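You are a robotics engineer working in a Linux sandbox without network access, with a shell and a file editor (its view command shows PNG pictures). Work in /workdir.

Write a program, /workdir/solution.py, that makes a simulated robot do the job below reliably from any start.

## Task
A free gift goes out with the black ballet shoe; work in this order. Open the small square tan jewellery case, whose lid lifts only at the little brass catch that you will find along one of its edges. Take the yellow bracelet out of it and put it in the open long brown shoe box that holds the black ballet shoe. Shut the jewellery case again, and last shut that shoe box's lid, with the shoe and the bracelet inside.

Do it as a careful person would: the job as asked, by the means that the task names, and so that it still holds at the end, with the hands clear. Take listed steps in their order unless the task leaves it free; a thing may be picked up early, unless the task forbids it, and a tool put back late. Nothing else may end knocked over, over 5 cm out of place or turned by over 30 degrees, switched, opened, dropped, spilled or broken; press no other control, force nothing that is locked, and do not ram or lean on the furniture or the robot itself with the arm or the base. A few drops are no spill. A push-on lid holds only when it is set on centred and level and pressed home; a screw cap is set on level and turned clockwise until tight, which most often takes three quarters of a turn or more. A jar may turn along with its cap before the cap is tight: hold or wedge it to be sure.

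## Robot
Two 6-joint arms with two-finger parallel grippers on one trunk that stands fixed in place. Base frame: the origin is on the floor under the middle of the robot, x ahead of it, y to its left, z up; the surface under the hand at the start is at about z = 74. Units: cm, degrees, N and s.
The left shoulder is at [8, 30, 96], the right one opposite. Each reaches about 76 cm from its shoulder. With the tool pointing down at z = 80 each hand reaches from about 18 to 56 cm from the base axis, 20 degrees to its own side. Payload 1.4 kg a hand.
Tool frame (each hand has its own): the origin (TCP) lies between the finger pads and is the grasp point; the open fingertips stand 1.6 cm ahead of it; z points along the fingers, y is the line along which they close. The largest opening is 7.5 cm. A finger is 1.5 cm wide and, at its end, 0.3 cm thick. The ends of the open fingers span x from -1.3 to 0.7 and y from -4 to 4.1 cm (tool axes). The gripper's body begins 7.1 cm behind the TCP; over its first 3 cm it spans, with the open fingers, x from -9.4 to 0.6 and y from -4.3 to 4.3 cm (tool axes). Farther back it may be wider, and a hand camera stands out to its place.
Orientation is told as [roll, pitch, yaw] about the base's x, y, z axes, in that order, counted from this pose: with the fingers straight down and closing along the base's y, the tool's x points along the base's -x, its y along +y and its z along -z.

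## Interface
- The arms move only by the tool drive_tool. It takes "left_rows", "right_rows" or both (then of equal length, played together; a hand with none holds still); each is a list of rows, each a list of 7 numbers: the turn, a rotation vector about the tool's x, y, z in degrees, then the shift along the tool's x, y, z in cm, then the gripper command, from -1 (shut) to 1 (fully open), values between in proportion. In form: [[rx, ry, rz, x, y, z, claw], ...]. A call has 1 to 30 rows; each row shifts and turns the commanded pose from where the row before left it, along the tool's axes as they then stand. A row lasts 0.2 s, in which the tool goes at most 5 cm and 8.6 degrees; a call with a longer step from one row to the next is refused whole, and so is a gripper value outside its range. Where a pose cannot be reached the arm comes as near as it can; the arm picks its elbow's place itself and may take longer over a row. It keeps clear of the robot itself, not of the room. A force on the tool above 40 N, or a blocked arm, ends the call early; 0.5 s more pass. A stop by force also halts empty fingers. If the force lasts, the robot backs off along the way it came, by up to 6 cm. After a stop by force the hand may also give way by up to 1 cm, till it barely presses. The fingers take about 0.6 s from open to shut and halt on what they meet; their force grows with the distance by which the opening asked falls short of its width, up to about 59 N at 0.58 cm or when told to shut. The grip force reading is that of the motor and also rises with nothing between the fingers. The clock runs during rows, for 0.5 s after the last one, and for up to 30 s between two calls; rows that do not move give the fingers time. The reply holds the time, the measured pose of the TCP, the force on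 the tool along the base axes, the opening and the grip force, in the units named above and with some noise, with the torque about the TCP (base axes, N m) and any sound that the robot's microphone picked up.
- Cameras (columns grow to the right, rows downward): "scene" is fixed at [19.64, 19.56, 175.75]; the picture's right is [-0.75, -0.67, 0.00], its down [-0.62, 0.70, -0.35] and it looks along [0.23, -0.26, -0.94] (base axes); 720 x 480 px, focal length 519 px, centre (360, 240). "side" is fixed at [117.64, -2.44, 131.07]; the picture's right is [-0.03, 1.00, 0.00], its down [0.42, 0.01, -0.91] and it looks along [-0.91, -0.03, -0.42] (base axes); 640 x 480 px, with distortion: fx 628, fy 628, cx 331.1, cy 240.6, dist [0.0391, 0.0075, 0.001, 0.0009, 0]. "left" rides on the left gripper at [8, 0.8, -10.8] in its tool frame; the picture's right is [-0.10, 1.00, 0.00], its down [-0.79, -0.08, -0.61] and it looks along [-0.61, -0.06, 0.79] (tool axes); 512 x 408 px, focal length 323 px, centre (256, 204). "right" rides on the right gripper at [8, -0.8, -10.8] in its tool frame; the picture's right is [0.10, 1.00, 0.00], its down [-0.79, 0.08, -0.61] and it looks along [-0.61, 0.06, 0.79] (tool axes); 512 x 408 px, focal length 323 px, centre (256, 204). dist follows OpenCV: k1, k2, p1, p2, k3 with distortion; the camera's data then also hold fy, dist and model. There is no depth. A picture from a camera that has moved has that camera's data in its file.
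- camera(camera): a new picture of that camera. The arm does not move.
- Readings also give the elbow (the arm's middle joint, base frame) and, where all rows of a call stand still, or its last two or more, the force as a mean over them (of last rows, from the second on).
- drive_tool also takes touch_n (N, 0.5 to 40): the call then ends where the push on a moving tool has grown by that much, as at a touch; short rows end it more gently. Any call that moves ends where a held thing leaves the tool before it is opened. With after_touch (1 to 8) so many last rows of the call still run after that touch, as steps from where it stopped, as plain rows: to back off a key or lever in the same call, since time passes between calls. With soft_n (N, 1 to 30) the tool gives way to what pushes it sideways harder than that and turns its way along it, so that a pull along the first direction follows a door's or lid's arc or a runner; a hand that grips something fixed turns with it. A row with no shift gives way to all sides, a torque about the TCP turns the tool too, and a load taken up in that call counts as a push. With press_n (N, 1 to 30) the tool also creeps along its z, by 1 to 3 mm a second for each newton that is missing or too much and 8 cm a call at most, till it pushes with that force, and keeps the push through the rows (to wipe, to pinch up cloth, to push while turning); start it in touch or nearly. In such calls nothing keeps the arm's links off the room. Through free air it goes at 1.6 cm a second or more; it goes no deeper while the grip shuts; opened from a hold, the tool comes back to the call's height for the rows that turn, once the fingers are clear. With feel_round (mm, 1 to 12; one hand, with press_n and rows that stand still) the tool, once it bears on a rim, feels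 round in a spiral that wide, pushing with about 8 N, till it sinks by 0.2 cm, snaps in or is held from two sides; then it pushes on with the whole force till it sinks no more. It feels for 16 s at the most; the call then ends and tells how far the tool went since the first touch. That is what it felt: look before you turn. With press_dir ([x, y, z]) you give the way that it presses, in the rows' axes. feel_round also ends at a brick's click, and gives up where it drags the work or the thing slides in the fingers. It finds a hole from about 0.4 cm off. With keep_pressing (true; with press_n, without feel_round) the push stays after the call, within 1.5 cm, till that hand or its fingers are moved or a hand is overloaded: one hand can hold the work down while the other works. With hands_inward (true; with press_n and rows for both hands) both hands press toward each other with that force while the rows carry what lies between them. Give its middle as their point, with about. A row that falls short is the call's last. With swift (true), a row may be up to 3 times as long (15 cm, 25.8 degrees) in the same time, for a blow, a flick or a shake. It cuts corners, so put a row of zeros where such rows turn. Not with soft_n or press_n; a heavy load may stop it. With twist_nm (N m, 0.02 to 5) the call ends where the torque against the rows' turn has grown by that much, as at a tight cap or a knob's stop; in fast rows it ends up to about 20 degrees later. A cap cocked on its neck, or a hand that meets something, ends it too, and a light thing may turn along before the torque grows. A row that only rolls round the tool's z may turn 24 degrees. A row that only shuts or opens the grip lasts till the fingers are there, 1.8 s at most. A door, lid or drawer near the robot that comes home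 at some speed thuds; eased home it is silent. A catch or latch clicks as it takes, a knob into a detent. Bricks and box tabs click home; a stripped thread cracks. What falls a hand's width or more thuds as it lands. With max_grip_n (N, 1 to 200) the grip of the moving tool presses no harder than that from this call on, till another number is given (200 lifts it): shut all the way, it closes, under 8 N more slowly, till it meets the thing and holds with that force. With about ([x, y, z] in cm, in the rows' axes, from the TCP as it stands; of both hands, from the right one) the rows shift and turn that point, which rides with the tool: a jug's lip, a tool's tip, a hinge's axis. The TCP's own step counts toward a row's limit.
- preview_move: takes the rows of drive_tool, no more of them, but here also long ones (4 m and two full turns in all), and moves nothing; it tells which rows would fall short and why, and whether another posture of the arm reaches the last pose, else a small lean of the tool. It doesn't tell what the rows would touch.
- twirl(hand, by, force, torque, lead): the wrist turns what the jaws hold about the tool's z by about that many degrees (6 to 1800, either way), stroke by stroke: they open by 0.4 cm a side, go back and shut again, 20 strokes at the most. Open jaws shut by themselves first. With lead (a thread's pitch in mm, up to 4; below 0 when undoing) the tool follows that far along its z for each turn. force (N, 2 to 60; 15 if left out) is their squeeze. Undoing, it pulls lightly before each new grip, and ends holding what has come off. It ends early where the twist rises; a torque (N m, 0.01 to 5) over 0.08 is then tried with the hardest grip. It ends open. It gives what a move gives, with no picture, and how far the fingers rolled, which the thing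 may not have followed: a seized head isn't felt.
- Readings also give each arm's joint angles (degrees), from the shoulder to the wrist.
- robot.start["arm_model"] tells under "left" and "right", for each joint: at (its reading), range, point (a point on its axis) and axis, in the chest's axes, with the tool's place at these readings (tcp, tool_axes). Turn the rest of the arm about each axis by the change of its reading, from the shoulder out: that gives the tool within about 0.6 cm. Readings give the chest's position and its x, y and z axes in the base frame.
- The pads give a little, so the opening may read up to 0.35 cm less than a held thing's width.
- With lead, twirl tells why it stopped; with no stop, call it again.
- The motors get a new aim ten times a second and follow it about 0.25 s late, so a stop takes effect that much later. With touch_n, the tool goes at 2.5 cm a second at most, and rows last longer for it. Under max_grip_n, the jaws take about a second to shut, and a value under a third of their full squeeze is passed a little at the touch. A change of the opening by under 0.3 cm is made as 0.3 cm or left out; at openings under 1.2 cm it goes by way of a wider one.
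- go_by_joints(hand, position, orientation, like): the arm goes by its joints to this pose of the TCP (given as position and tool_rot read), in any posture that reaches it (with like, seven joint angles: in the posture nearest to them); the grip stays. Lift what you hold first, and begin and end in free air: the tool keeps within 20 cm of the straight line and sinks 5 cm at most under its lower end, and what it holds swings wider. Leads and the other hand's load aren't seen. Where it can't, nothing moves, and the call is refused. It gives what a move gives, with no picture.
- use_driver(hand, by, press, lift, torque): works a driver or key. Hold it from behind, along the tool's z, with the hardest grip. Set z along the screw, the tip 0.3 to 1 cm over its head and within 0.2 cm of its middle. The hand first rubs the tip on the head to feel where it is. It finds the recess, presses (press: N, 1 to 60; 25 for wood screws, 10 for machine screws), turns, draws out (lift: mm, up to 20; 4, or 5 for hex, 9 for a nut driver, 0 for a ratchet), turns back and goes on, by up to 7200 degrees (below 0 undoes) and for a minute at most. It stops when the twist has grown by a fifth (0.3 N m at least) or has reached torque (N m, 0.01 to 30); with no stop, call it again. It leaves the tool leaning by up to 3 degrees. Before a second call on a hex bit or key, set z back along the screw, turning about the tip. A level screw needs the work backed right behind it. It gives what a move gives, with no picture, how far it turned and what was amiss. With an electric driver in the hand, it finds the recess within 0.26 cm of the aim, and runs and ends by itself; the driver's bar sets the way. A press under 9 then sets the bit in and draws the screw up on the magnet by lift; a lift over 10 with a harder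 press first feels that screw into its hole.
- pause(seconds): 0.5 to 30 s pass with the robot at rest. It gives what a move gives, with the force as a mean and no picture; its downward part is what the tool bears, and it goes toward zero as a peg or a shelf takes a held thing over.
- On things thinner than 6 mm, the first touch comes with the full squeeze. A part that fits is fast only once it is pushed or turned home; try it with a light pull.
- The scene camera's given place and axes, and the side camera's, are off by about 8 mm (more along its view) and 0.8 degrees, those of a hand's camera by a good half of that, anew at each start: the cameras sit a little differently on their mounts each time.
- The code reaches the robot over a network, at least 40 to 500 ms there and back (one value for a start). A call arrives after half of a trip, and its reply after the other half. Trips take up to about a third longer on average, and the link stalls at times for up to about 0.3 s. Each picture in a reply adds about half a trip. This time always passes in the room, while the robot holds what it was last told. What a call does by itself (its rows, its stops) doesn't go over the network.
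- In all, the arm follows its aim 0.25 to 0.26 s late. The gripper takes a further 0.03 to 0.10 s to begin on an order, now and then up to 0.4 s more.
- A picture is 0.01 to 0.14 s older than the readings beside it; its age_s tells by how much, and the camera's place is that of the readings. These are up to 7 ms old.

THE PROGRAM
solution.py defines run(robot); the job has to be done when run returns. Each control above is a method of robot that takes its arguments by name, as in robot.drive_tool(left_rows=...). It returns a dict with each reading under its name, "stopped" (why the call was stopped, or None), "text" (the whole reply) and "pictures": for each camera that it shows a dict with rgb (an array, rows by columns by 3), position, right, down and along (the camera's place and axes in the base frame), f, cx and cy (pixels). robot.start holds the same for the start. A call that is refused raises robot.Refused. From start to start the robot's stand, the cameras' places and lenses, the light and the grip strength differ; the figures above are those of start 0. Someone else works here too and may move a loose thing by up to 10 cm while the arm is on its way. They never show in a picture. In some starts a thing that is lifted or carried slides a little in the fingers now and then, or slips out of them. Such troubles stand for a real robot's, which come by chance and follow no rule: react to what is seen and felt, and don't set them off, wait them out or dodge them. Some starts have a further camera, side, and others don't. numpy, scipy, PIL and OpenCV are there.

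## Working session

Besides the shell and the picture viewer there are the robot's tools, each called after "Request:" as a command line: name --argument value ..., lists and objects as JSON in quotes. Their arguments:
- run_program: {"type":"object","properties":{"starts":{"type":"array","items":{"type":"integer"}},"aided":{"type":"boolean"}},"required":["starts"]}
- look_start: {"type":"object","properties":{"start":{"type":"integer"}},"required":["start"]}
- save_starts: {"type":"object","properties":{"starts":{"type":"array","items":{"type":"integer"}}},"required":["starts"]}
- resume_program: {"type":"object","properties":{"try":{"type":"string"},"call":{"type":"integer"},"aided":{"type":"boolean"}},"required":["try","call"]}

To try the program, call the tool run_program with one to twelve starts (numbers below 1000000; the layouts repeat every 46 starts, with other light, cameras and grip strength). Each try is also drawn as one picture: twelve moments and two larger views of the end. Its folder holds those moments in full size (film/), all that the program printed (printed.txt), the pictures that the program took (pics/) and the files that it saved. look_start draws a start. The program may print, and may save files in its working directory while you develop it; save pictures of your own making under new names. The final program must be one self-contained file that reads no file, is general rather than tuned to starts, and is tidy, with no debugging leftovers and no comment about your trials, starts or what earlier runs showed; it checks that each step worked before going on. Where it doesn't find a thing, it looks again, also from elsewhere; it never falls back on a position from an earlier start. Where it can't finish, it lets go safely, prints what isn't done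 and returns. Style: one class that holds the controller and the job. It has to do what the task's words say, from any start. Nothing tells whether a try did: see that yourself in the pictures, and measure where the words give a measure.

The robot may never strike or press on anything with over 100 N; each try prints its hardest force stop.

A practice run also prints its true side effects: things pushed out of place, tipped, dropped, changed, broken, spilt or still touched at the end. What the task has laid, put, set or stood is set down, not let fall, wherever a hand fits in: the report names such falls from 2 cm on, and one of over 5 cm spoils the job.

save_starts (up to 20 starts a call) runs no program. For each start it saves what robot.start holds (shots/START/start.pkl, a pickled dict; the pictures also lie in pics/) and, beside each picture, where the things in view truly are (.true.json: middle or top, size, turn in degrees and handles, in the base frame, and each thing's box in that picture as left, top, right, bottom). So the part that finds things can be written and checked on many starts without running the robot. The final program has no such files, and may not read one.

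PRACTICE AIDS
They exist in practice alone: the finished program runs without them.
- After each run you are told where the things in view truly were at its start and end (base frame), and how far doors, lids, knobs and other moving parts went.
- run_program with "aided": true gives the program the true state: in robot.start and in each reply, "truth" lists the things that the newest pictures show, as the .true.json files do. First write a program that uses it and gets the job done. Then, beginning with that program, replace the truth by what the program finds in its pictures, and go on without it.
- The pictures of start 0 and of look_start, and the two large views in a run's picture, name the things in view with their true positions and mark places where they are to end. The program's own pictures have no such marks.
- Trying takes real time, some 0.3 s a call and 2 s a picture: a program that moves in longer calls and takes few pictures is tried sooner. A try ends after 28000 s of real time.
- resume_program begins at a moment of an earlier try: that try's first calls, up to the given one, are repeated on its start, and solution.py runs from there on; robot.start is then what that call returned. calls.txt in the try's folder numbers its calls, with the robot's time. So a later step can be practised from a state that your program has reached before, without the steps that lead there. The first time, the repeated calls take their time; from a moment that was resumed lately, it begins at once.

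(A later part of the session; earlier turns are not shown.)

View /workdir/dev/m1.png

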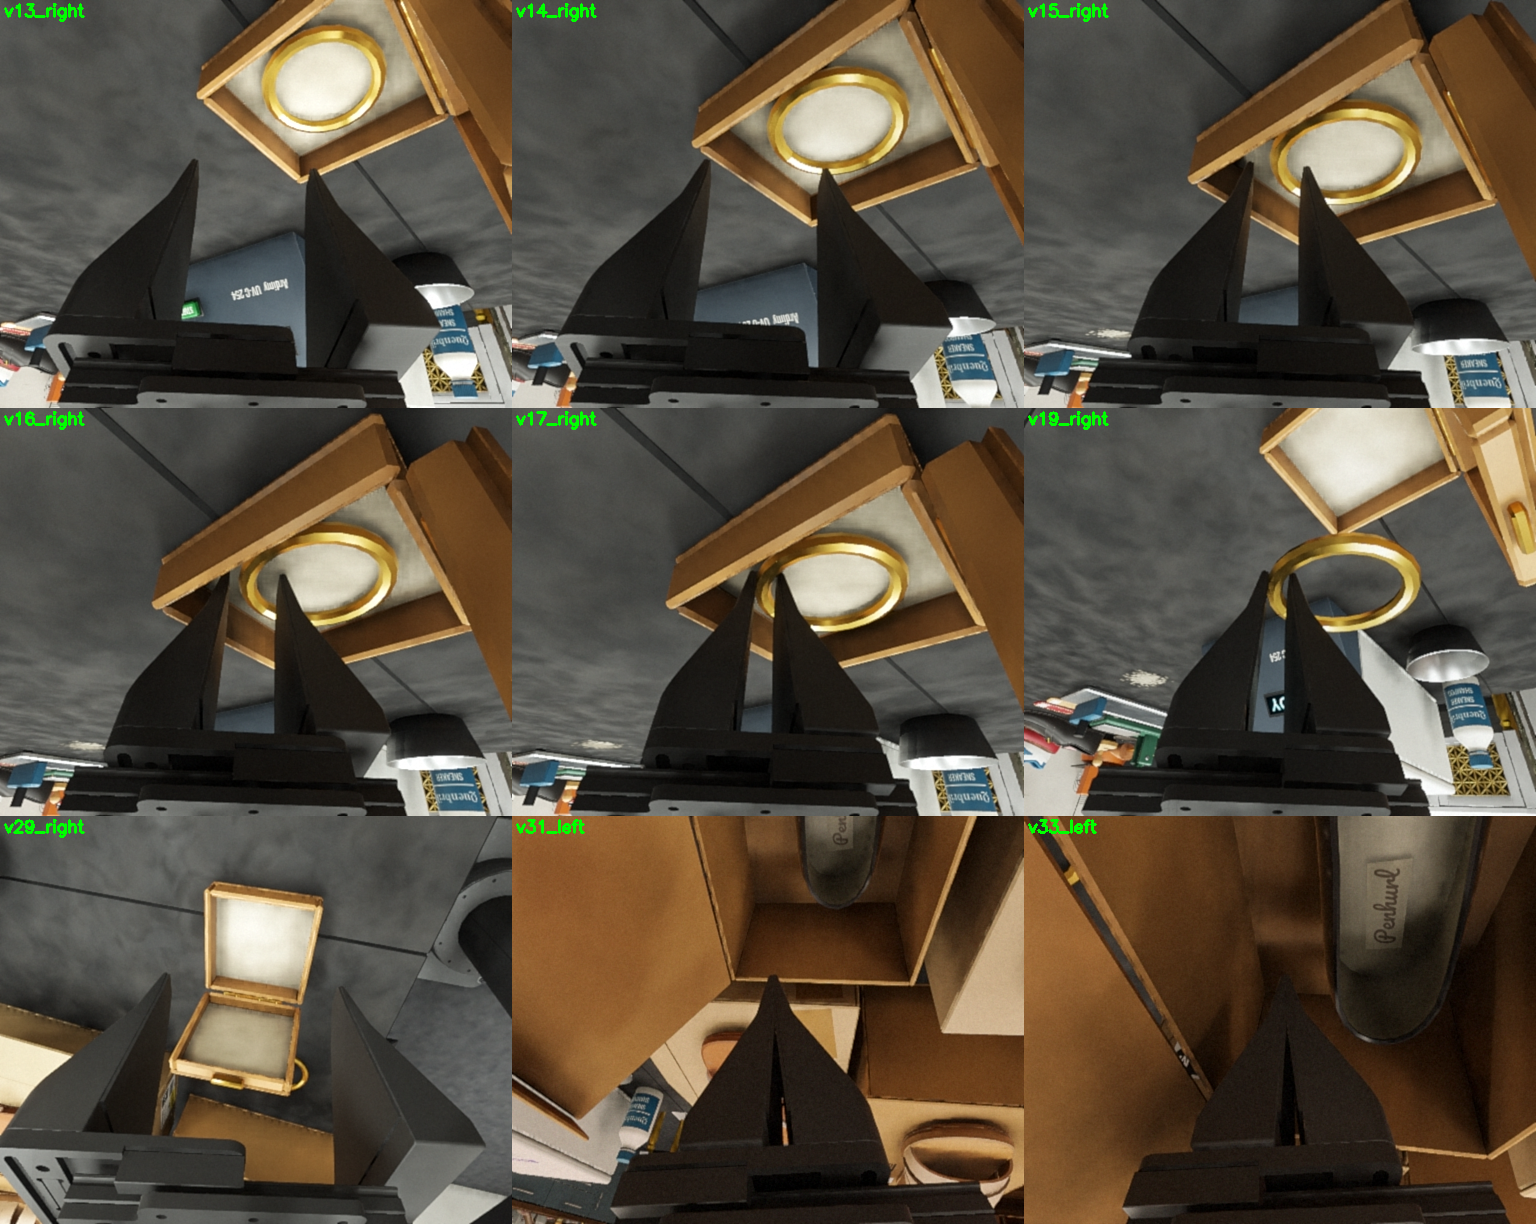

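```bash
cd /workdir; ls dev; cat dev/build.sh; cat dev/p_head.py dev/p_motion.py
```

```text
build.sh
crop.py
dbg.py
e1.py
e2.py
e3.py
f_a.png
f_b.png
f_c.png
f_d.png
f_e.png
fing.pkl
lib0.py
lib1.py
m1.png
m2.png
mont.py
p_box_vis.py
p_case_vis.py
p_dev.py
p_head.py
p_job.py
p_motion.py
pl.sh
summ.py
t1.py
t10.py
t11.py
t12.py
t13.py
t14.py
t2.py
t3.py
t4.py
t5.py
t6.py
t7.py
t8.py
t9.py
vis0.py
vv.py
#!/bin/bash
# usage: build.sh tail-files...
cd /workdir
cat dev/p_head.py dev/p_motion.py dev/p_case_vis.py $( [ -f dev/p_box_vis.py ] && echo dev/p_box_vis.py ) dev/p_job.py > solution.py
for f in "$@"; do cat dev/$f.py >> solution.py; done
python3 -m py_compile solution.py && wc -l solution.py
"""Moves the bracelet from the jewellery case into the shoe box and shuts both.

The right hand works the case; it passes the bracelet to the left hand, which works
the shoe box. Units are cm, degrees and N.

Case and shoe box are both hinged boxes. The state of one is [x, y, z, yaw, lid]: the
middle of its underside, its turn about the vertical and the lid's angle. In its own
frame x runs along the hinge, y from the lid's free edge to the hinge, and z up.
"""
import itertools
from collections import namedtuple

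import cv2
import numpy as np
from scipy.ndimage import gaussian_filter, map_coordinates
from scipy.optimize import least_squares

X, Y, Z = np.eye(3)
TABLE_Z = 74.0

CASE_HALF, CASE_RIM, CASE_LID = 5.0, 2.8, 1.45
CASE_HINGE = np.array([0.0, CASE_HALF, CASE_RIM])
CASE_FLOOR = 0.4
CATCH = np.array([0.0, -5.42, 3.4])
CATCH_WIDTH = 2.55

BOX_HALF_LENGTH, BOX_HALF_WIDTH, BOX_RIM = 14.7, 6.4, 10.2
BOX_HINGE = np.array([0.0, 6.45, 10.3])
BOX_WALL, BOX_LID_WIDTH, BOX_LIP = 0.3, 13.1, 2.0

SHOE_HALF_SIZE = (11.5, 3.2)
RING_RADIUS, RING_WALL, RING_HEIGHT = 3.05, 0.8, 1.0

OPEN = 7.5
FINGERTIP = np.array([0.1, 0.0, 1.55])
# One finger's outline as its hand camera sees it, from the pad's far edge round the tip
# (tool axes, y counted outward from the pad), and the samples taken on each stretch.
FINGER = np.array([[-4.57, 0.19, -3.21], [-1.56, -0.03, -0.07], [-0.42, 0.0, 1.46],
                   [0.59, 0.02, 1.52], [0.62, 0.26, 1.6], [0.68, 0.76, -1.24],
                   [0.75, 2.17, -4.77]])
FINGER_SAMPLES = (14, 8, 5, 2, 14, 14)
# The right hand camera's nominal place and axes (right, down, along) in the tool frame.
CAMERA_PLACE = np.array([8.0, -0.8, -10.8])
CAMERA_AXES = np.array([[0.0974, 0.9953, 0.0], [-0.787, 0.077, -0.6122],
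                        [-0.6093, 0.0597, 0.7907]])
ROWS_PER_CALL = 30

Fit = namedtuple("Fit", "x share support")


def unit(v):
    return v / np.linalg.norm(v, axis=-1, keepdims=True)


def turn(vector):
    """Rotation matrix of a rotation vector."""
    return cv2.Rodrigues(np.radians(np.asarray(vector, float)))[0]


def turn_vector(matrix):
    return np.degrees(cv2.Rodrigues(matrix)[0].ravel())


def attitude(yaw, pitch=0.0, roll=0.0):
    """Tool axes as columns; a negative pitch points the fingers toward the heading."""
    return turn(Z * yaw) @ turn(Y * pitch) @ turn(X * roll) @ np.diag([-1.0, 1.0, -1.0])


def heading(vector):
    return np.degrees(np.arctan2(vector[1], vector[0]))


def wrap(angle):
    return (angle + 180.0) % 360.0 - 180.0


def placed(state, points):
    """Points of a hinged box's own frame in the base frame."""
    return np.asarray(points) @ turn(Z * state[3]).T + state[:3]


def local(state, points):
    return (np.asarray(points) - state[:3]) @ turn(Z * state[3])


def swung(points, hinge, angle):
    """Points of a shut lid, once it is opened by the angle."""
    return (np.asarray(points) - hinge) @ turn(-X * angle).T + hinge


def chamfered(low, high, bevel=0.12):
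    corners = []
    for upper in itertools.product((False, True), repeat=3):
        corner, inward = np.where(upper, high, low), np.where(upper, -bevel, bevel)
        corners += [corner + inward * (1 - axis) for axis in np.eye(3)]
    return np.array(corners)


def along(start, end, count):
    """Evenly spread points on a line, and the line's direction at each."""
    start, end = np.asarray(start, float), np.asarray(end, float)
    share = (np.arange(count)[:, None] + 0.5) / count
    return start + share * (end - start), np.tile(unit(end - start), (count, 1))


def project(view, points):
    seen = (np.asarray(points) - view["place"]) @ view["axes"].T
    return view["centre"] + view["f"] * seen[..., :2] / np.maximum(seen[..., 2:], 1e-3)


def project_edge(view, points, ahead):
    """Pixels of edge points, and the normals there, given a point a little ahead of each."""
    pixels = project(view, points)
    tangents = unit(project(view, ahead) - pixels + 1e-12)
    return pixels, tangents[:, ::-1] * [1, -1]


def sample(image, pixels, outside=0.0):
    return map_coordinates(image, [pixels[..., 1], pixels[..., 0]], order=1, cval=outside)


def is_free(view, pixels):
    """Whether pixels lie in the picture and off the camera's own gripper."""
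    return sample(view["free"], pixels) > 0.9


def plan_view(view, image, middle, half, step, outside=0.0):
    """An image redrawn on the level plane through the middle; rows run along x."""
    ticks = np.arange(-half, half + step / 2, step)
    points = middle + ticks[:, None, None] * X + ticks[None, :, None] * Y
    pixels = project(view, points)
    values = np.where(is_free(view, pixels), sample(image, pixels), outside)
    return values.astype(np.float32), points


def best_matches(view, image, middle, half, size, yaws, count):
    """Likeliest places and turns of a level rectangle that is high in an image from 0 to 1."""
    step = 0.5
    values, points = plan_view(view, image, middle, half, step, 0.5)
    ticks = np.arange(-16, 16.1, step)
    grid = ticks[:, None, None] * X[:2] + ticks[None, :, None] * Y[:2]
    scores = []
    for yaw in yaws:
        beyond = (np.abs(grid @ turn(Z * yaw)[:2, :2]) - size).max(2)
        inside, around = beyond < -0.6, np.abs(beyond - 1.7) < 1.1
        scores.append(cv2.filter2D(values, -1, inside / inside.sum() - around / around.sum()))
    scores, found = np.array(scores), []
    while len(found) < count and scores.max() > 0.35:
        k, i, j = np.unravel_index(scores.argmax(), scores.shape)
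        found.append((points[i, j], yaws[k]))
        scores[:, np.linalg.norm(points - points[i, j], axis=2) < 6] = 0
    return found


def brown_image(view):
    """From 0 on grey, black and white to 1 on brown card, lit or shaded."""
    red, blue = view["rgb"][..., 0], view["rgb"][..., 2]
    return np.clip(((red - blue) / (red + blue + 25) - 0.08) / 0.3, 0, 1)


def tan_image(view):
    """High on tan leather, even in glaring light, and low on grey."""
    return view["rgb"][..., 0] - 0.7 * view["rgb"][..., 2]


def gold_image(view):
    """From 0 to 1: how yellow, rather than tan or grey, each pixel is."""
    red, green, blue = np.moveaxis(view["rgb"], 2, 0)
    yellow = (green - blue - 0.9 * np.abs(red - green)) / (green + 40)
    return np.clip((yellow - 0.12) / 0.18, 0, 1)


def nearest_peaks(response, offsets):
    """Offset and height of the highest peak in each row of a response."""
    rows = np.arange(len(response))
    top = response.argmax(1).clip(1, len(offsets) - 2)
    before, peak, after = (response[rows, top + k] for k in (-1, 0, 1))
    shift = 0.5 * (before - after) / np.minimum(before - 2 * peak + after, -1e-9)
    return offsets[top] + np.clip(shift, -1, 1) * (offsets[1] - offsets[0]), peak


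def step_response(image, floor):
    """Response to an image falling along the normal; 1 means a clear edge."""
    def respond(pixels, normals):
        return (sample(image, pixels - normals) - sample(image, pixels + normals)) / floor
    return respond


def explore(view, drawn, respond, guess, sigma):
    """A rough fit from afar, by a random search that narrows round its best trials."""
    random = np.random.default_rng()
    trials = guess + sigma * random.standard_normal((4000, len(guess)))
    middle = guess
    for _ in range(12):
        pixels, normals = drawn(middle)
        slopes = np.array([(drawn(middle + step)[0] - pixels) / step.sum() for step in np.diag(sigma / 10)])
        moved = pixels + np.tensordot(trials - middle, slopes, 1)
        score = (respond(moved, normals).clip(0, 1) * is_free(view, moved)).sum(-1)
        best = trials[np.argsort((((trials - guess) / sigma) ** 2).sum(1) - score)[:80]]
        first, second, third = best[random.integers(len(best), size=(3, 1200))]
        trials = np.r_[best, first + random.uniform(0, 0.7, (1200, 1)) * (second - third)]
        middle = best[0]
    return middle


def align(view, edges, respond, guess, sigma, reaches, start=None):
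    """Fits a model's edges to a picture.

    edges(x) picks the samples that show at the parameters x, and returns a function that
    gives their pixels and normals for any parameters. Returns the fitted parameters, the
    share of the samples that lie on an edge of the picture, and how many more do than don't.
    """
    guess = np.asarray(guess, float)
    x = guess if start is None else start
    for reach in reaches:
        drawn = edges(x)
        pixels, normals = drawn(x)
        free = is_free(view, pixels)
        if free.sum() < 20:
            return Fit(x, 0.0, 0)
        offsets = np.arange(-reach, reach + 0.1, 0.5)
        lines = pixels + offsets[:, None, None] * normals
        response = (respond(lines, normals) * is_free(view, lines)).T
        offset, height = nearest_peaks(response * (1 - 0.3 * (offsets / reach) ** 2), offsets)
        goal = pixels + offset[:, None] * normals
        weight = np.clip(2 * height - 0.6, 0, 1) * free
        scale = max(reach / 6, 0.6)

        def misses(trial):
            return ((drawn(trial)[0] - goal) * normals).sum(1)

        def residuals(trial):
            damped = misses(trial) / scale
            damped *= np.sqrt(np.log1p(damped ** 2 + 1e-9) / (damped ** 2 + 1e-9))
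            return np.r_[damped * weight, 2 * (trial - guess) / sigma]

        x = least_squares(residuals, x, x_scale=sigma, max_nfev=15).x
    hits = ((np.abs(misses(x)) < 1.5) & (weight > 0.3)).sum()
    return Fit(x, hits / free.sum(), 2 * hits - free.sum())


class GiftPacker:
    """Controller and job. A step that can't be finished raises RuntimeError."""

    def __init__(self, robot):
        self.robot = robot
        self.state = robot.start
        self.chest = np.array(robot.start["chest position"], float)
        self.model = robot.start["arm_model"]
        # Per hand: the turn from its attitude as read to the true one, its commanded pose
        # (as read), its commanded opening, and its camera's offset from the nominal mount.
        self.skew = {hand: np.eye(3) for hand in self.model}
        self.aim = {hand: self.pose(hand) for hand in self.model}
        self.opening = {hand: OPEN for hand in self.model}
        self.mount = {hand: np.zeros(6) for hand in self.model}
        self.case = None
        self.box = None

    # ---------------------------------------------------------------- arms

    def pose(self, hand):
        roll, pitch, yaw = self.state[hand + "_tool_rot"]
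        return (np.array(self.state[hand + "_position"], float),
                self.skew[hand] @ attitude(yaw, pitch, roll))

    def width(self, hand):
        return self.state[hand + "_gripper_width"]

    def joints(self, hand):
        return np.array(self.state[hand + "_joint angles"], float)

    def forward(self, hand, joints):
        """Tool pose at these joint angles, and each joint's point and axis."""
        arm = self.model[hand]
        axes, shift, points, lines = np.eye(3), self.chest, [], []
        for angle, at, point, axis in zip(joints, arm["at"], arm["point"], arm["axis"]):
            points.append(axes @ point + shift)
            lines.append(axes @ axis)
            axes = axes @ turn(np.array(axis) * (angle - at))
            shift = points[-1] - axes @ point
        tool = self.skew[hand] @ axes @ np.array(arm["tool_axes"]).T
        return axes @ arm["tcp"] + shift, tool, np.array(points), np.array(lines)

    def solve(self, hand, place, axes):
        """Joint angles for a tool pose, clear of the limits and of a straight elbow, or None."""
        arm = self.model[hand]
        low, high = np.array(arm["range"], float).T
        margin = np.where(high > low, 3.0, 0.0)
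        low, high = low + margin, high - margin
        low[3] = 28.0
        swing = heading(place - self.chest - arm["point"][0]) * arm["axis"][0][2]
        joints = np.array([swing, 35.0, 0.0, 90.0, 30.0, 90.0, 0.0])
        for _ in range(60):
            tip, tool, points, lines = self.forward(hand, joints)
            miss = np.r_[place - tip, 20 * np.radians(turn_vector(axes @ tool.T))]
            if np.linalg.norm(miss) < 0.1:
                return joints
            jacobian = np.c_[np.cross(lines, tip - points), 20 * lines].T
            change = np.degrees(jacobian.T @ np.linalg.solve(jacobian @ jacobian.T + 4 * np.eye(6), miss))
            joints = np.clip(joints + change * min(1, 25 / np.abs(change).max()), low, high)
        return None

    def choose(self, hand, choices, poses, purpose):
        """The first of the choices for which the hand reaches all of poses(choice)."""
        for choice in choices:
            if all(self.solve(hand, *pose) is not None for pose in poses(choice)):
                return choice
        raise RuntimeError(f"the {hand} hand can't reach far enough to {purpose}")

    def move(self, hand, path, opening=None, step=2.5, wait=0, **options):
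        """Drives a hand through poses; returns why it was stopped, or None."""
        if opening is not None:
            self.opening[hand] = opening
        claw = 2 * self.opening[hand] / OPEN - 1
        rows, aims = [], []
        place, axes = self.aim[hand]
        for goal, goal_axes in path:
            spin = turn_vector(axes.T @ self.skew[hand].T @ goal_axes)
            count = int(max(np.linalg.norm(goal - place) / step, np.linalg.norm(spin) / 7)) + 1
            stride = (goal - place) / count
            for _ in range(count):
                rows.append([*(spin / count), *(axes.T @ stride), claw])
                place, axes = place + stride, axes @ turn(spin / count)
                aims.append((place, axes))
        rows += [[0, 0, 0, 0, 0, 0, claw]] * wait
        aims += [(place, axes)] * wait
        for first in range(0, len(rows), ROWS_PER_CALL):
            batch = np.array(rows[first:first + ROWS_PER_CALL], float).tolist()
            self.state = self.robot.drive_tool(**{hand + "_rows": batch}, **options)
            self.aim[hand] = aims[first + len(batch) - 1]
            (place, axes), (aim, aim_axes) = self.pose(hand), self.aimed(hand)
            short = np.linalg.norm(aim - place) > 2 or np.linalg.norm(turn_vector(aim_axes @ axes.T)) > 3.5
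            if short or self.state["stopped"]:
                self.aim[hand] = place, self.skew[hand].T @ axes
                return self.state["stopped"] or "fell short"
        return None

    def aimed(self, hand):
        place, axes = self.aim[hand]
        return place, self.skew[hand] @ axes

    def shift(self, hand, offset, **options):
        place, axes = self.aimed(hand)
        return self.move(hand, [(place + offset, axes)], **options)

    def travel(self, hand, place, axes, opening=None):
        """A long move through free air, evenly in the joints, so that no limit is met."""
        start, end = self.joints(hand), self.solve(hand, place, axes)
        path = []
        if end is not None:
            count = int(np.abs(end - start).max() / 6) + 1
            path = [self.forward(hand, start + (end - start) * k / count)[:2] for k in range(1, count)]
        return self.move(hand, path + [(place, axes)], opening, step=3.5)

    def settle(self, hand, place, axes, within=0.12):
        """Works off what the joints' friction leaves between the tool and a pose."""
        for _ in range(5):
            now, now_axes = self.pose(hand)
            miss, spin = place - now, turn_vector(axes @ now_axes.T)
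            if np.linalg.norm(miss) < within and np.linalg.norm(spin) < 1.5:
                return
            aim, aim_axes = self.aimed(hand)
            if np.linalg.norm(aim + 0.8 * miss - place) > 2.0:
                return
            if self.move(hand, [(aim + 0.8 * miss, turn(0.6 * spin) @ aim_axes)]):
                return

    def arrive(self, hand, place, axes, within=0.12, **options):
        stopped = self.move(hand, [(place, axes)], **options)
        if not stopped:
            self.settle(hand, place, axes, within)
        return stopped

    def grip(self, hand, force):
        """Shuts the fingers and returns their opening."""
        self.move(hand, [], opening=0.0, wait=7, max_grip_n=force)
        return self.width(hand)

    def spread(self, hand, opening):
        self.move(hand, [], opening=opening, wait=4)

    # ---------------------------------------------------------------- cameras

    @staticmethod
    def mounted(hand, offset):
        """Place and axes of a hand's camera in the tool frame."""
        mirror = np.array([1, 1 if hand == "right" else -1, 1])
        axes = CAMERA_AXES * mirror * np.array([[mirror[1]], [1], [1]])
        return {"place": CAMERA_PLACE * mirror + offset[:3], "axes": axes @ turn(offset[3:]).T}

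    def view(self, camera):
        """A new picture, with the camera's calibrated pose and a mask of its own gripper."""
        picture = self.robot.camera(camera=camera)["pictures"][camera]
        rgb, focal = np.asarray(picture["rgb"]), picture["f"]
        if np.any(picture.get("dist", 0)):
            lens = np.array([[focal, 0, picture["cx"]], [0, picture.get("fy", focal), picture["cy"]], [0, 0, 1]])
            plain = np.array([[focal, 0, picture["cx"]], [0, focal, picture["cy"]], [0, 0, 1]])
            rgb = cv2.undistort(rgb, lens, np.asarray(picture["dist"], float), None, plain)
        view = {"rgb": cv2.GaussianBlur(rgb.astype(np.float32), (0, 0), 0.7), "f": focal,
                "centre": np.array([picture["cx"], picture["cy"]]) - 0.5,
                "free": np.ones(rgb.shape[:2], np.float32),
                "place": np.array(picture["position"], float),
                "axes": np.array([picture[k] for k in ("right", "down", "along")], float)}
        if camera in self.model:
            view.update(self.mounted(camera, self.mount[camera]))
            self.mask_gripper(view, self.width(camera))
            place, axes = self.pose(camera)
            view.update(place=place + axes @ view["place"], axes=view["axes"] @ axes.T, tool=place)
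        return view

    @staticmethod
    def mask_gripper(view, opening):
        outline = np.r_[[[-7.0, 0.2, -6.0]], FINGER, [[0.75, 3.2, -7.1], [0.75, 0.0, -8.5]]]
        shapes = [outline * [1, side, 1] + Y * side * opening / 2 for side in (-1, 1)]
        shapes.append([[0.6, -12, -6.2], [0.6, 12, -6.2], [0.6, 12, -12], [0.6, -12, -12]])
        for shape in shapes:
            corners = project(view, shape).round().astype(np.int32)
            cv2.fillPoly(view["free"], [corners], 0)
            cv2.polylines(view["free"], [corners], True, 0, 7)

    def calibrate(self, hand):
        """Finds how the camera sits on its mount from the outline of the fingers."""
        view = dict(self.view(hand), **self.mounted(hand, np.zeros(6)))
        view["free"] = np.ones_like(view["free"])
        stretches = []
        for side in (-1, 1):
            outline = FINGER * [1, side, 1] + Y * side * self.width(hand) / 2
            for start, end, count in zip(outline, outline[1:], FINGER_SAMPLES):
                stretches.append(along(*(start, end)[::side], count))
        points, tangents = (np.concatenate(part) for part in zip(*stretches))

        def drawn(offset):
            return project_edge(dict(view, **self.mounted(hand, offset)), points, points + 0.01 * tangents)

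        dark = -np.log(view["rgb"].sum(2) + 40)
        slope_v, slope_u = np.gradient(gaussian_filter(dark, 1.3))
        normals = drawn(np.zeros(6))[1]
        seen = (points - view["place"]) @ view["axes"].T
        ticks = np.arange(-1.6, 1.61, 0.08)
        best, guess = -np.inf, None
        for depth in np.arange(-2.4, 2.41, 0.15):
            u, v = ((view["centre"][k] + view["f"] * (seen[:, k] - ticks[:, None]) / (seen[:, 2] - depth))
                    .round().astype(int).clip(0, dark.shape[1 - k] - 1) for k in (0, 1))
            fall = -slope_u[v[None], u[:, None]] * normals[:, 0] - slope_v[v[None], u[:, None]] * normals[:, 1]
            score = fall.clip(-0.02, 0.06).mean(2)
            if score.max() > best:
                i, j = np.unravel_index(score.argmax(), score.shape)
                best, guess = score.max(), np.r_[np.array([ticks[i], ticks[j], depth]) @ view["axes"], 0, 0, 0]
        fit = align(view, lambda _: drawn, step_response(dark, 0.1), guess,
                    np.array([1, 1, 1, 0.6, 0.6, 0.6]), (5, 3, 2))
        if fit.share > 0.6:
            self.mount[hand] = fit.x
        return fit.share > 0.6

    def look_at(self, hand, target, yaw, distance):
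        """Points a hand's camera at a place, just past the open fingertips, and takes a view."""
        camera = self.mounted(hand, self.mount[hand])
        spot = camera["place"] + distance * unit(np.array([0, -0.2, 1]) @ camera["axes"])

        def pose(leans):
            axes = turn(Y * -leans[1]) @ attitude(yaw, -leans[0])
            return target - axes @ spot, axes

        leans = sorted(itertools.product(range(0, 31, 10), range(0, 41, 10)), key=lambda pair: (sum(pair), pair[1]))
        self.travel(hand, *pose(self.choose(hand, leans, lambda pair: [pose(pair)], "take a look")), opening=OPEN)
        return self.view(hand)

    @staticmethod
    def tilted(view, tilt):
        """The view of a hand that is turned a little about its grasp point."""
        if "tool" not in view:
            return view
        axes = turn(tilt)
        return dict(view, place=view["tool"] + axes @ (view["place"] - view["tool"]), axes=view["axes"] @ axes.T)
```

```bash
cd /workdir; cat dev/p_case_vis.py dev/p_box_vis.py
```

```text
    # ---------------------------------------------------------------- seeing the case

    def fit_case(self, view, guess, sigma, reaches):
        """Fits the case's outline. The parameters are its state and the hand's tilt about x and y."""
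        half = np.array([CASE_HALF, CASE_HALF, 0])
        base = chamfered(-half, half + Z * CASE_RIM)
        lid = chamfered(Z * CASE_RIM - half, half + Z * (CASE_RIM + CASE_LID))

        def world(x, points, on_lid):
            return placed(x, np.where(on_lid, swung(points, CASE_HINGE, x[4]), points))

        def edges(x):
            seen = self.tilted(view, [*x[5:], 0])
            pixels = [project(seen, world(x, part, part is lid)).astype(np.float32) for part in (base, lid)]
            hulls = [cv2.convexHull(part, returnPoints=False)[:, 0] for part in pixels]
            samples = [(base[0], X, False)]
            for k, part in enumerate((base, lid)):
                other = pixels[1 - k][hulls[1 - k]]
                for a, b in zip(hulls[k], np.roll(hulls[k], -1)):
                    count = int(min(np.linalg.norm(pixels[k][a] - pixels[k][b]), 300) / 4)
                    if count < 2:
                        continue
                    points, tangents = along(part[a], part[b], count)
                    for point, tangent, pixel in zip(points, tangents, project(seen, world(x, points, k == 1))):
                        if cv2.pointPolygonTest(other, tuple(pixel), True) < 0.7:
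                            samples.append((point, tangent, k == 1))
            points, tangents, on_lid = (np.array(part) for part in zip(*samples))
            return lambda trial: project_edge(self.tilted(view, [*trial[5:], 0]),
                                              world(trial, points, on_lid[:, None]),
                                              world(trial, points + 0.01 * tangents, on_lid[:, None]))

        return align(view, edges, step_response(tan_image(view), 20), np.r_[guess, 0, 0], np.array(sigma), reaches)

    def search_shut_case(self, view, middle, half):
        """A fit of the shut case, with its yaw still open to quarter turns; or None."""
        top = Z * (CASE_RIM + CASE_LID)
        tan = np.maximum(np.clip((tan_image(view) - 40) / 60, 0, 1), brown_image(view))
        depth, reaches = (2, (16, 10, 6, 3, 3)) if "tool" in view else (0.3, (7, 4, 2))
        for place, yaw in best_matches(view, tan, middle + top, half, CASE_HALF, np.arange(-45, 45, 7.5), 3):
            if self.box is None or np.any(np.abs(local(self.box, place)[:2]) > 17):
                fit = self.fit_case(view, [*(place - top), yaw, 0], [3, 3, depth, 10, 0.01, 4, 4], reaches)
                if fit.share > 0.6:
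                    return fit
        return None

    @staticmethod
    def catch_side(view, case):
        """The case's yaw with the catch where its own frame has it, or None if that isn't plain."""
        contrasts = []
        for quarter in range(4):
            state = case + [0, 0, 0, 90 * quarter, 0]
            colours = []
            for middle in (0, -2.3, 2.3):
                patch = [CATCH + [middle + a, b, 0.15] for a in np.linspace(-0.6, 0.6, 5) for b in (-0.2, 0)]
                pixels = project(view, placed(state, patch))
                pixels = pixels[is_free(view, pixels)]
                if len(pixels):
                    colours.append([sample(plane, pixels).mean() for plane in np.moveaxis(view["rgb"], 2, 0)])
            colours = np.array(colours)
            contrasts.append(np.linalg.norm(colours[1:] - colours[0], axis=1).min() if len(colours) == 3 else 0)
        second, best = np.argsort(contrasts)[-2:]
        if contrasts[best] > max(30, 2 * contrasts[second]):
            return wrap(case[3] + 90 * best)
        return None

    def adopt(self, hand, fit):
        """Takes over the hand's tilt from a fit and returns the state in it."""
        self.skew[hand] = turn([*fit.x[5:], 0]) @ self.skew[hand]
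        return fit.x[:5]

    def track_case(self, view, lids, slack=1.0):
        """Updates the case from a right hand view, trying these lid angles; tells whether it fitted."""
        sigma = [slack, slack, 0.7, 3 * slack, 15 if max(lids) else 0.01, 1.5, 1.5]
        fits = [self.fit_case(view, [*self.case[:4], lid], sigma, (20, 12, 6, 3, 3)) for lid in lids]
        best = max(fits, key=lambda fit: fit.support)
        if best.share > 0.6:
            self.case = self.adopt("right", best)
        return best.share > 0.6

    # ---------------------------------------------------------------- seeing the bracelet

    @staticmethod
    def ring_points(count=72):
        angles = np.linspace(0, 2 * np.pi, count, endpoint=False)
        return RING_RADIUS * np.c_[np.cos(angles), np.sin(angles), 0 * angles]

    def search_ring(self, view, middle, half):
        """The middle of a bracelet that lies flat near this place, at its height; or None."""
        step = 0.15 if half < 12 else 0.3
        gold, points = plan_view(view, gold_image(view), middle, half + 5, step, 0.2)
        ticks = np.arange(-round(4.8 / step), round(4.8 / step) + 1) * step
        off = np.abs(np.hypot(ticks[:, None], ticks) - RING_RADIUS)
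        band, beside = off < RING_WALL / 2, np.abs(off - RING_WALL - 0.3) < 0.35
        score = cv2.filter2D(gold, -1, band / band.sum() - beside / beside.sum())
        score[np.abs(points - middle).max(2) > half] = 0
        best = np.unravel_index(score.argmax(), score.shape)
        return points[best] if score[best] > 0.3 else None

    def fit_ring(self, view, middle, axes, sigma):
        """Refines the bracelet's middle and axes (z is its normal); also gives the share of it seen."""
        ring = self.ring_points() @ axes.T
        pixel = np.linalg.norm(middle - view["place"]) / view["f"]
        gold = gaussian_filter(gold_image(view), 0.25 * RING_WALL / pixel)

        def drawn(x):
            points = middle + x[:3] + ring @ turn(axes[:, :2] @ x[3:]).T
            pixels = project(view, points)
            tangents = unit(np.roll(pixels, 1, 0) - np.roll(pixels, -1, 0))
            return pixels, tangents[:, ::-1] * [1, -1]

        def respond(pixels, normals):
            across = normals * 0.8 * RING_WALL / pixel
            return (2 * sample(gold, pixels) - sample(gold, pixels - across) - sample(gold, pixels + across)) / 0.6

        x, share, _ = align(view, lambda _: drawn, respond, np.zeros(5), np.array(sigma),
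                            [reach / pixel for reach in (1.2, 0.7, 0.5)])
        return middle + x[:3], turn(axes[:, :2] @ x[3:]) @ axes, share


    # ---------------------------------------------------------------- seeing the shoe box

    @staticmethod
    def box_outline(view, box):
        """Pixels and outward normals of the rim's inner edge and of the lid's outline."""
        length, width = BOX_HALF_LENGTH - BOX_WALL, BOX_HALF_WIDTH - BOX_WALL
        rim = np.array([[length, width], [length, -width], [-length, -width], [-length, width], [length, width]])
        rim = np.c_[rim, np.full(5, BOX_RIM)]
        lid = BOX_HINGE + np.array([[-1, -0.1, 0], [-1, -1, 0], [1, -1, 0], [1, -0.1, 0]]) * [BOX_HALF_LENGTH, BOX_LID_WIDTH, 0]
        parts = []
        for corners, counts in ((rim, (15, 30, 15, 30)), (swung(lid, BOX_HINGE, box[4]), (12, 25, 12))):
            points, tangents = (np.concatenate(part) for part in zip(*map(along, corners, corners[1:], counts)))
            pixels, normals = project_edge(view, placed(box, points), placed(box, points + 0.01 * tangents))
            outward = pixels - project(view, placed(box, points.mean(0)))
            parts.append((pixels, normals * np.sign((normals * outward).sum())))
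        return parts

    def fit_box(self, view, guess, sigma):
        """Fits the open shoe box. The parameters are its state and the hand's tilt about x and y."""
        guess, sigma = np.r_[guess, 0, 0], np.array(sigma)
        shade, brown = -np.log(view["rgb"].sum(2) + 40), brown_image(view)
        on_rim = len(self.box_outline(view, guess)[0][0])

        def drawn(x):
            return [np.concatenate(part) for part in zip(*self.box_outline(self.tilted(view, [*x[5:], 0]), x))]

        def response(blur):
            rim = step_response(gaussian_filter(shade, blur), 0.15)
            lid = step_response(gaussian_filter(brown, blur), 0.2)
            return lambda pixels, normals: np.concatenate(
                [rim(pixels[..., :on_rim, :], normals[:on_rim]), lid(pixels[..., on_rim:, :], normals[on_rim:])], -1)

        rough = explore(view, drawn, response(1.5), guess, sigma)
        return align(view, lambda _: drawn, response(0.3), guess, sigma, (5, 3, 2), rough)

    def search_box(self, view, middle, half):
        """A fit of the open brown box round a shoe that isn't brown; or None."""
        for place, yaw in best_matches(view, 1 - brown_image(view), middle + Z * 2, half, SHOE_HALF_SIZE,
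                                       np.arange(-90, 90, 7.5), 3):
            fits = [self.fit_box(view, [*place[:2], middle[2], yaw + side, 115], [1.5, 1.5, 1, 6, 12, 3, 3])
                    for side in (0, 180) * 3]
            best = max(fits, key=lambda fit: fit.support)
            if best.share > 0.65:
                return best
        return None

    @staticmethod
    def widest_gap(view, box):
        """The best place on the box's floor between the shoe and a long wall, in the box's frame."""
        inner = BOX_HALF_WIDTH - BOX_WALL
        lengths, depths = np.arange(-11.5, 11.6, 0.5), np.arange(0.8, inner, 0.1)
        brown, gaps = brown_image(view), []
        for side in (-1, 1):
            points = lengths[:, None, None] * X + side * (inner - depths[None, :, None]) * Y
            clear = np.all([sample(brown, project(view, placed(box, points + Z * height)), 1) > 0.5
                            for height in (2.0, 4.5)], 0)
            room = depths[0] + 0.1 * clear.cumprod(1).sum(1)
            for k in range(6, len(lengths) - 6):
                width = room[k - 6:k + 7].min()
                gaps.append((width, lengths[k], side * (inner - width / 2)))
        return np.array([*max(gaps)[1:], BOX_WALL])
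```

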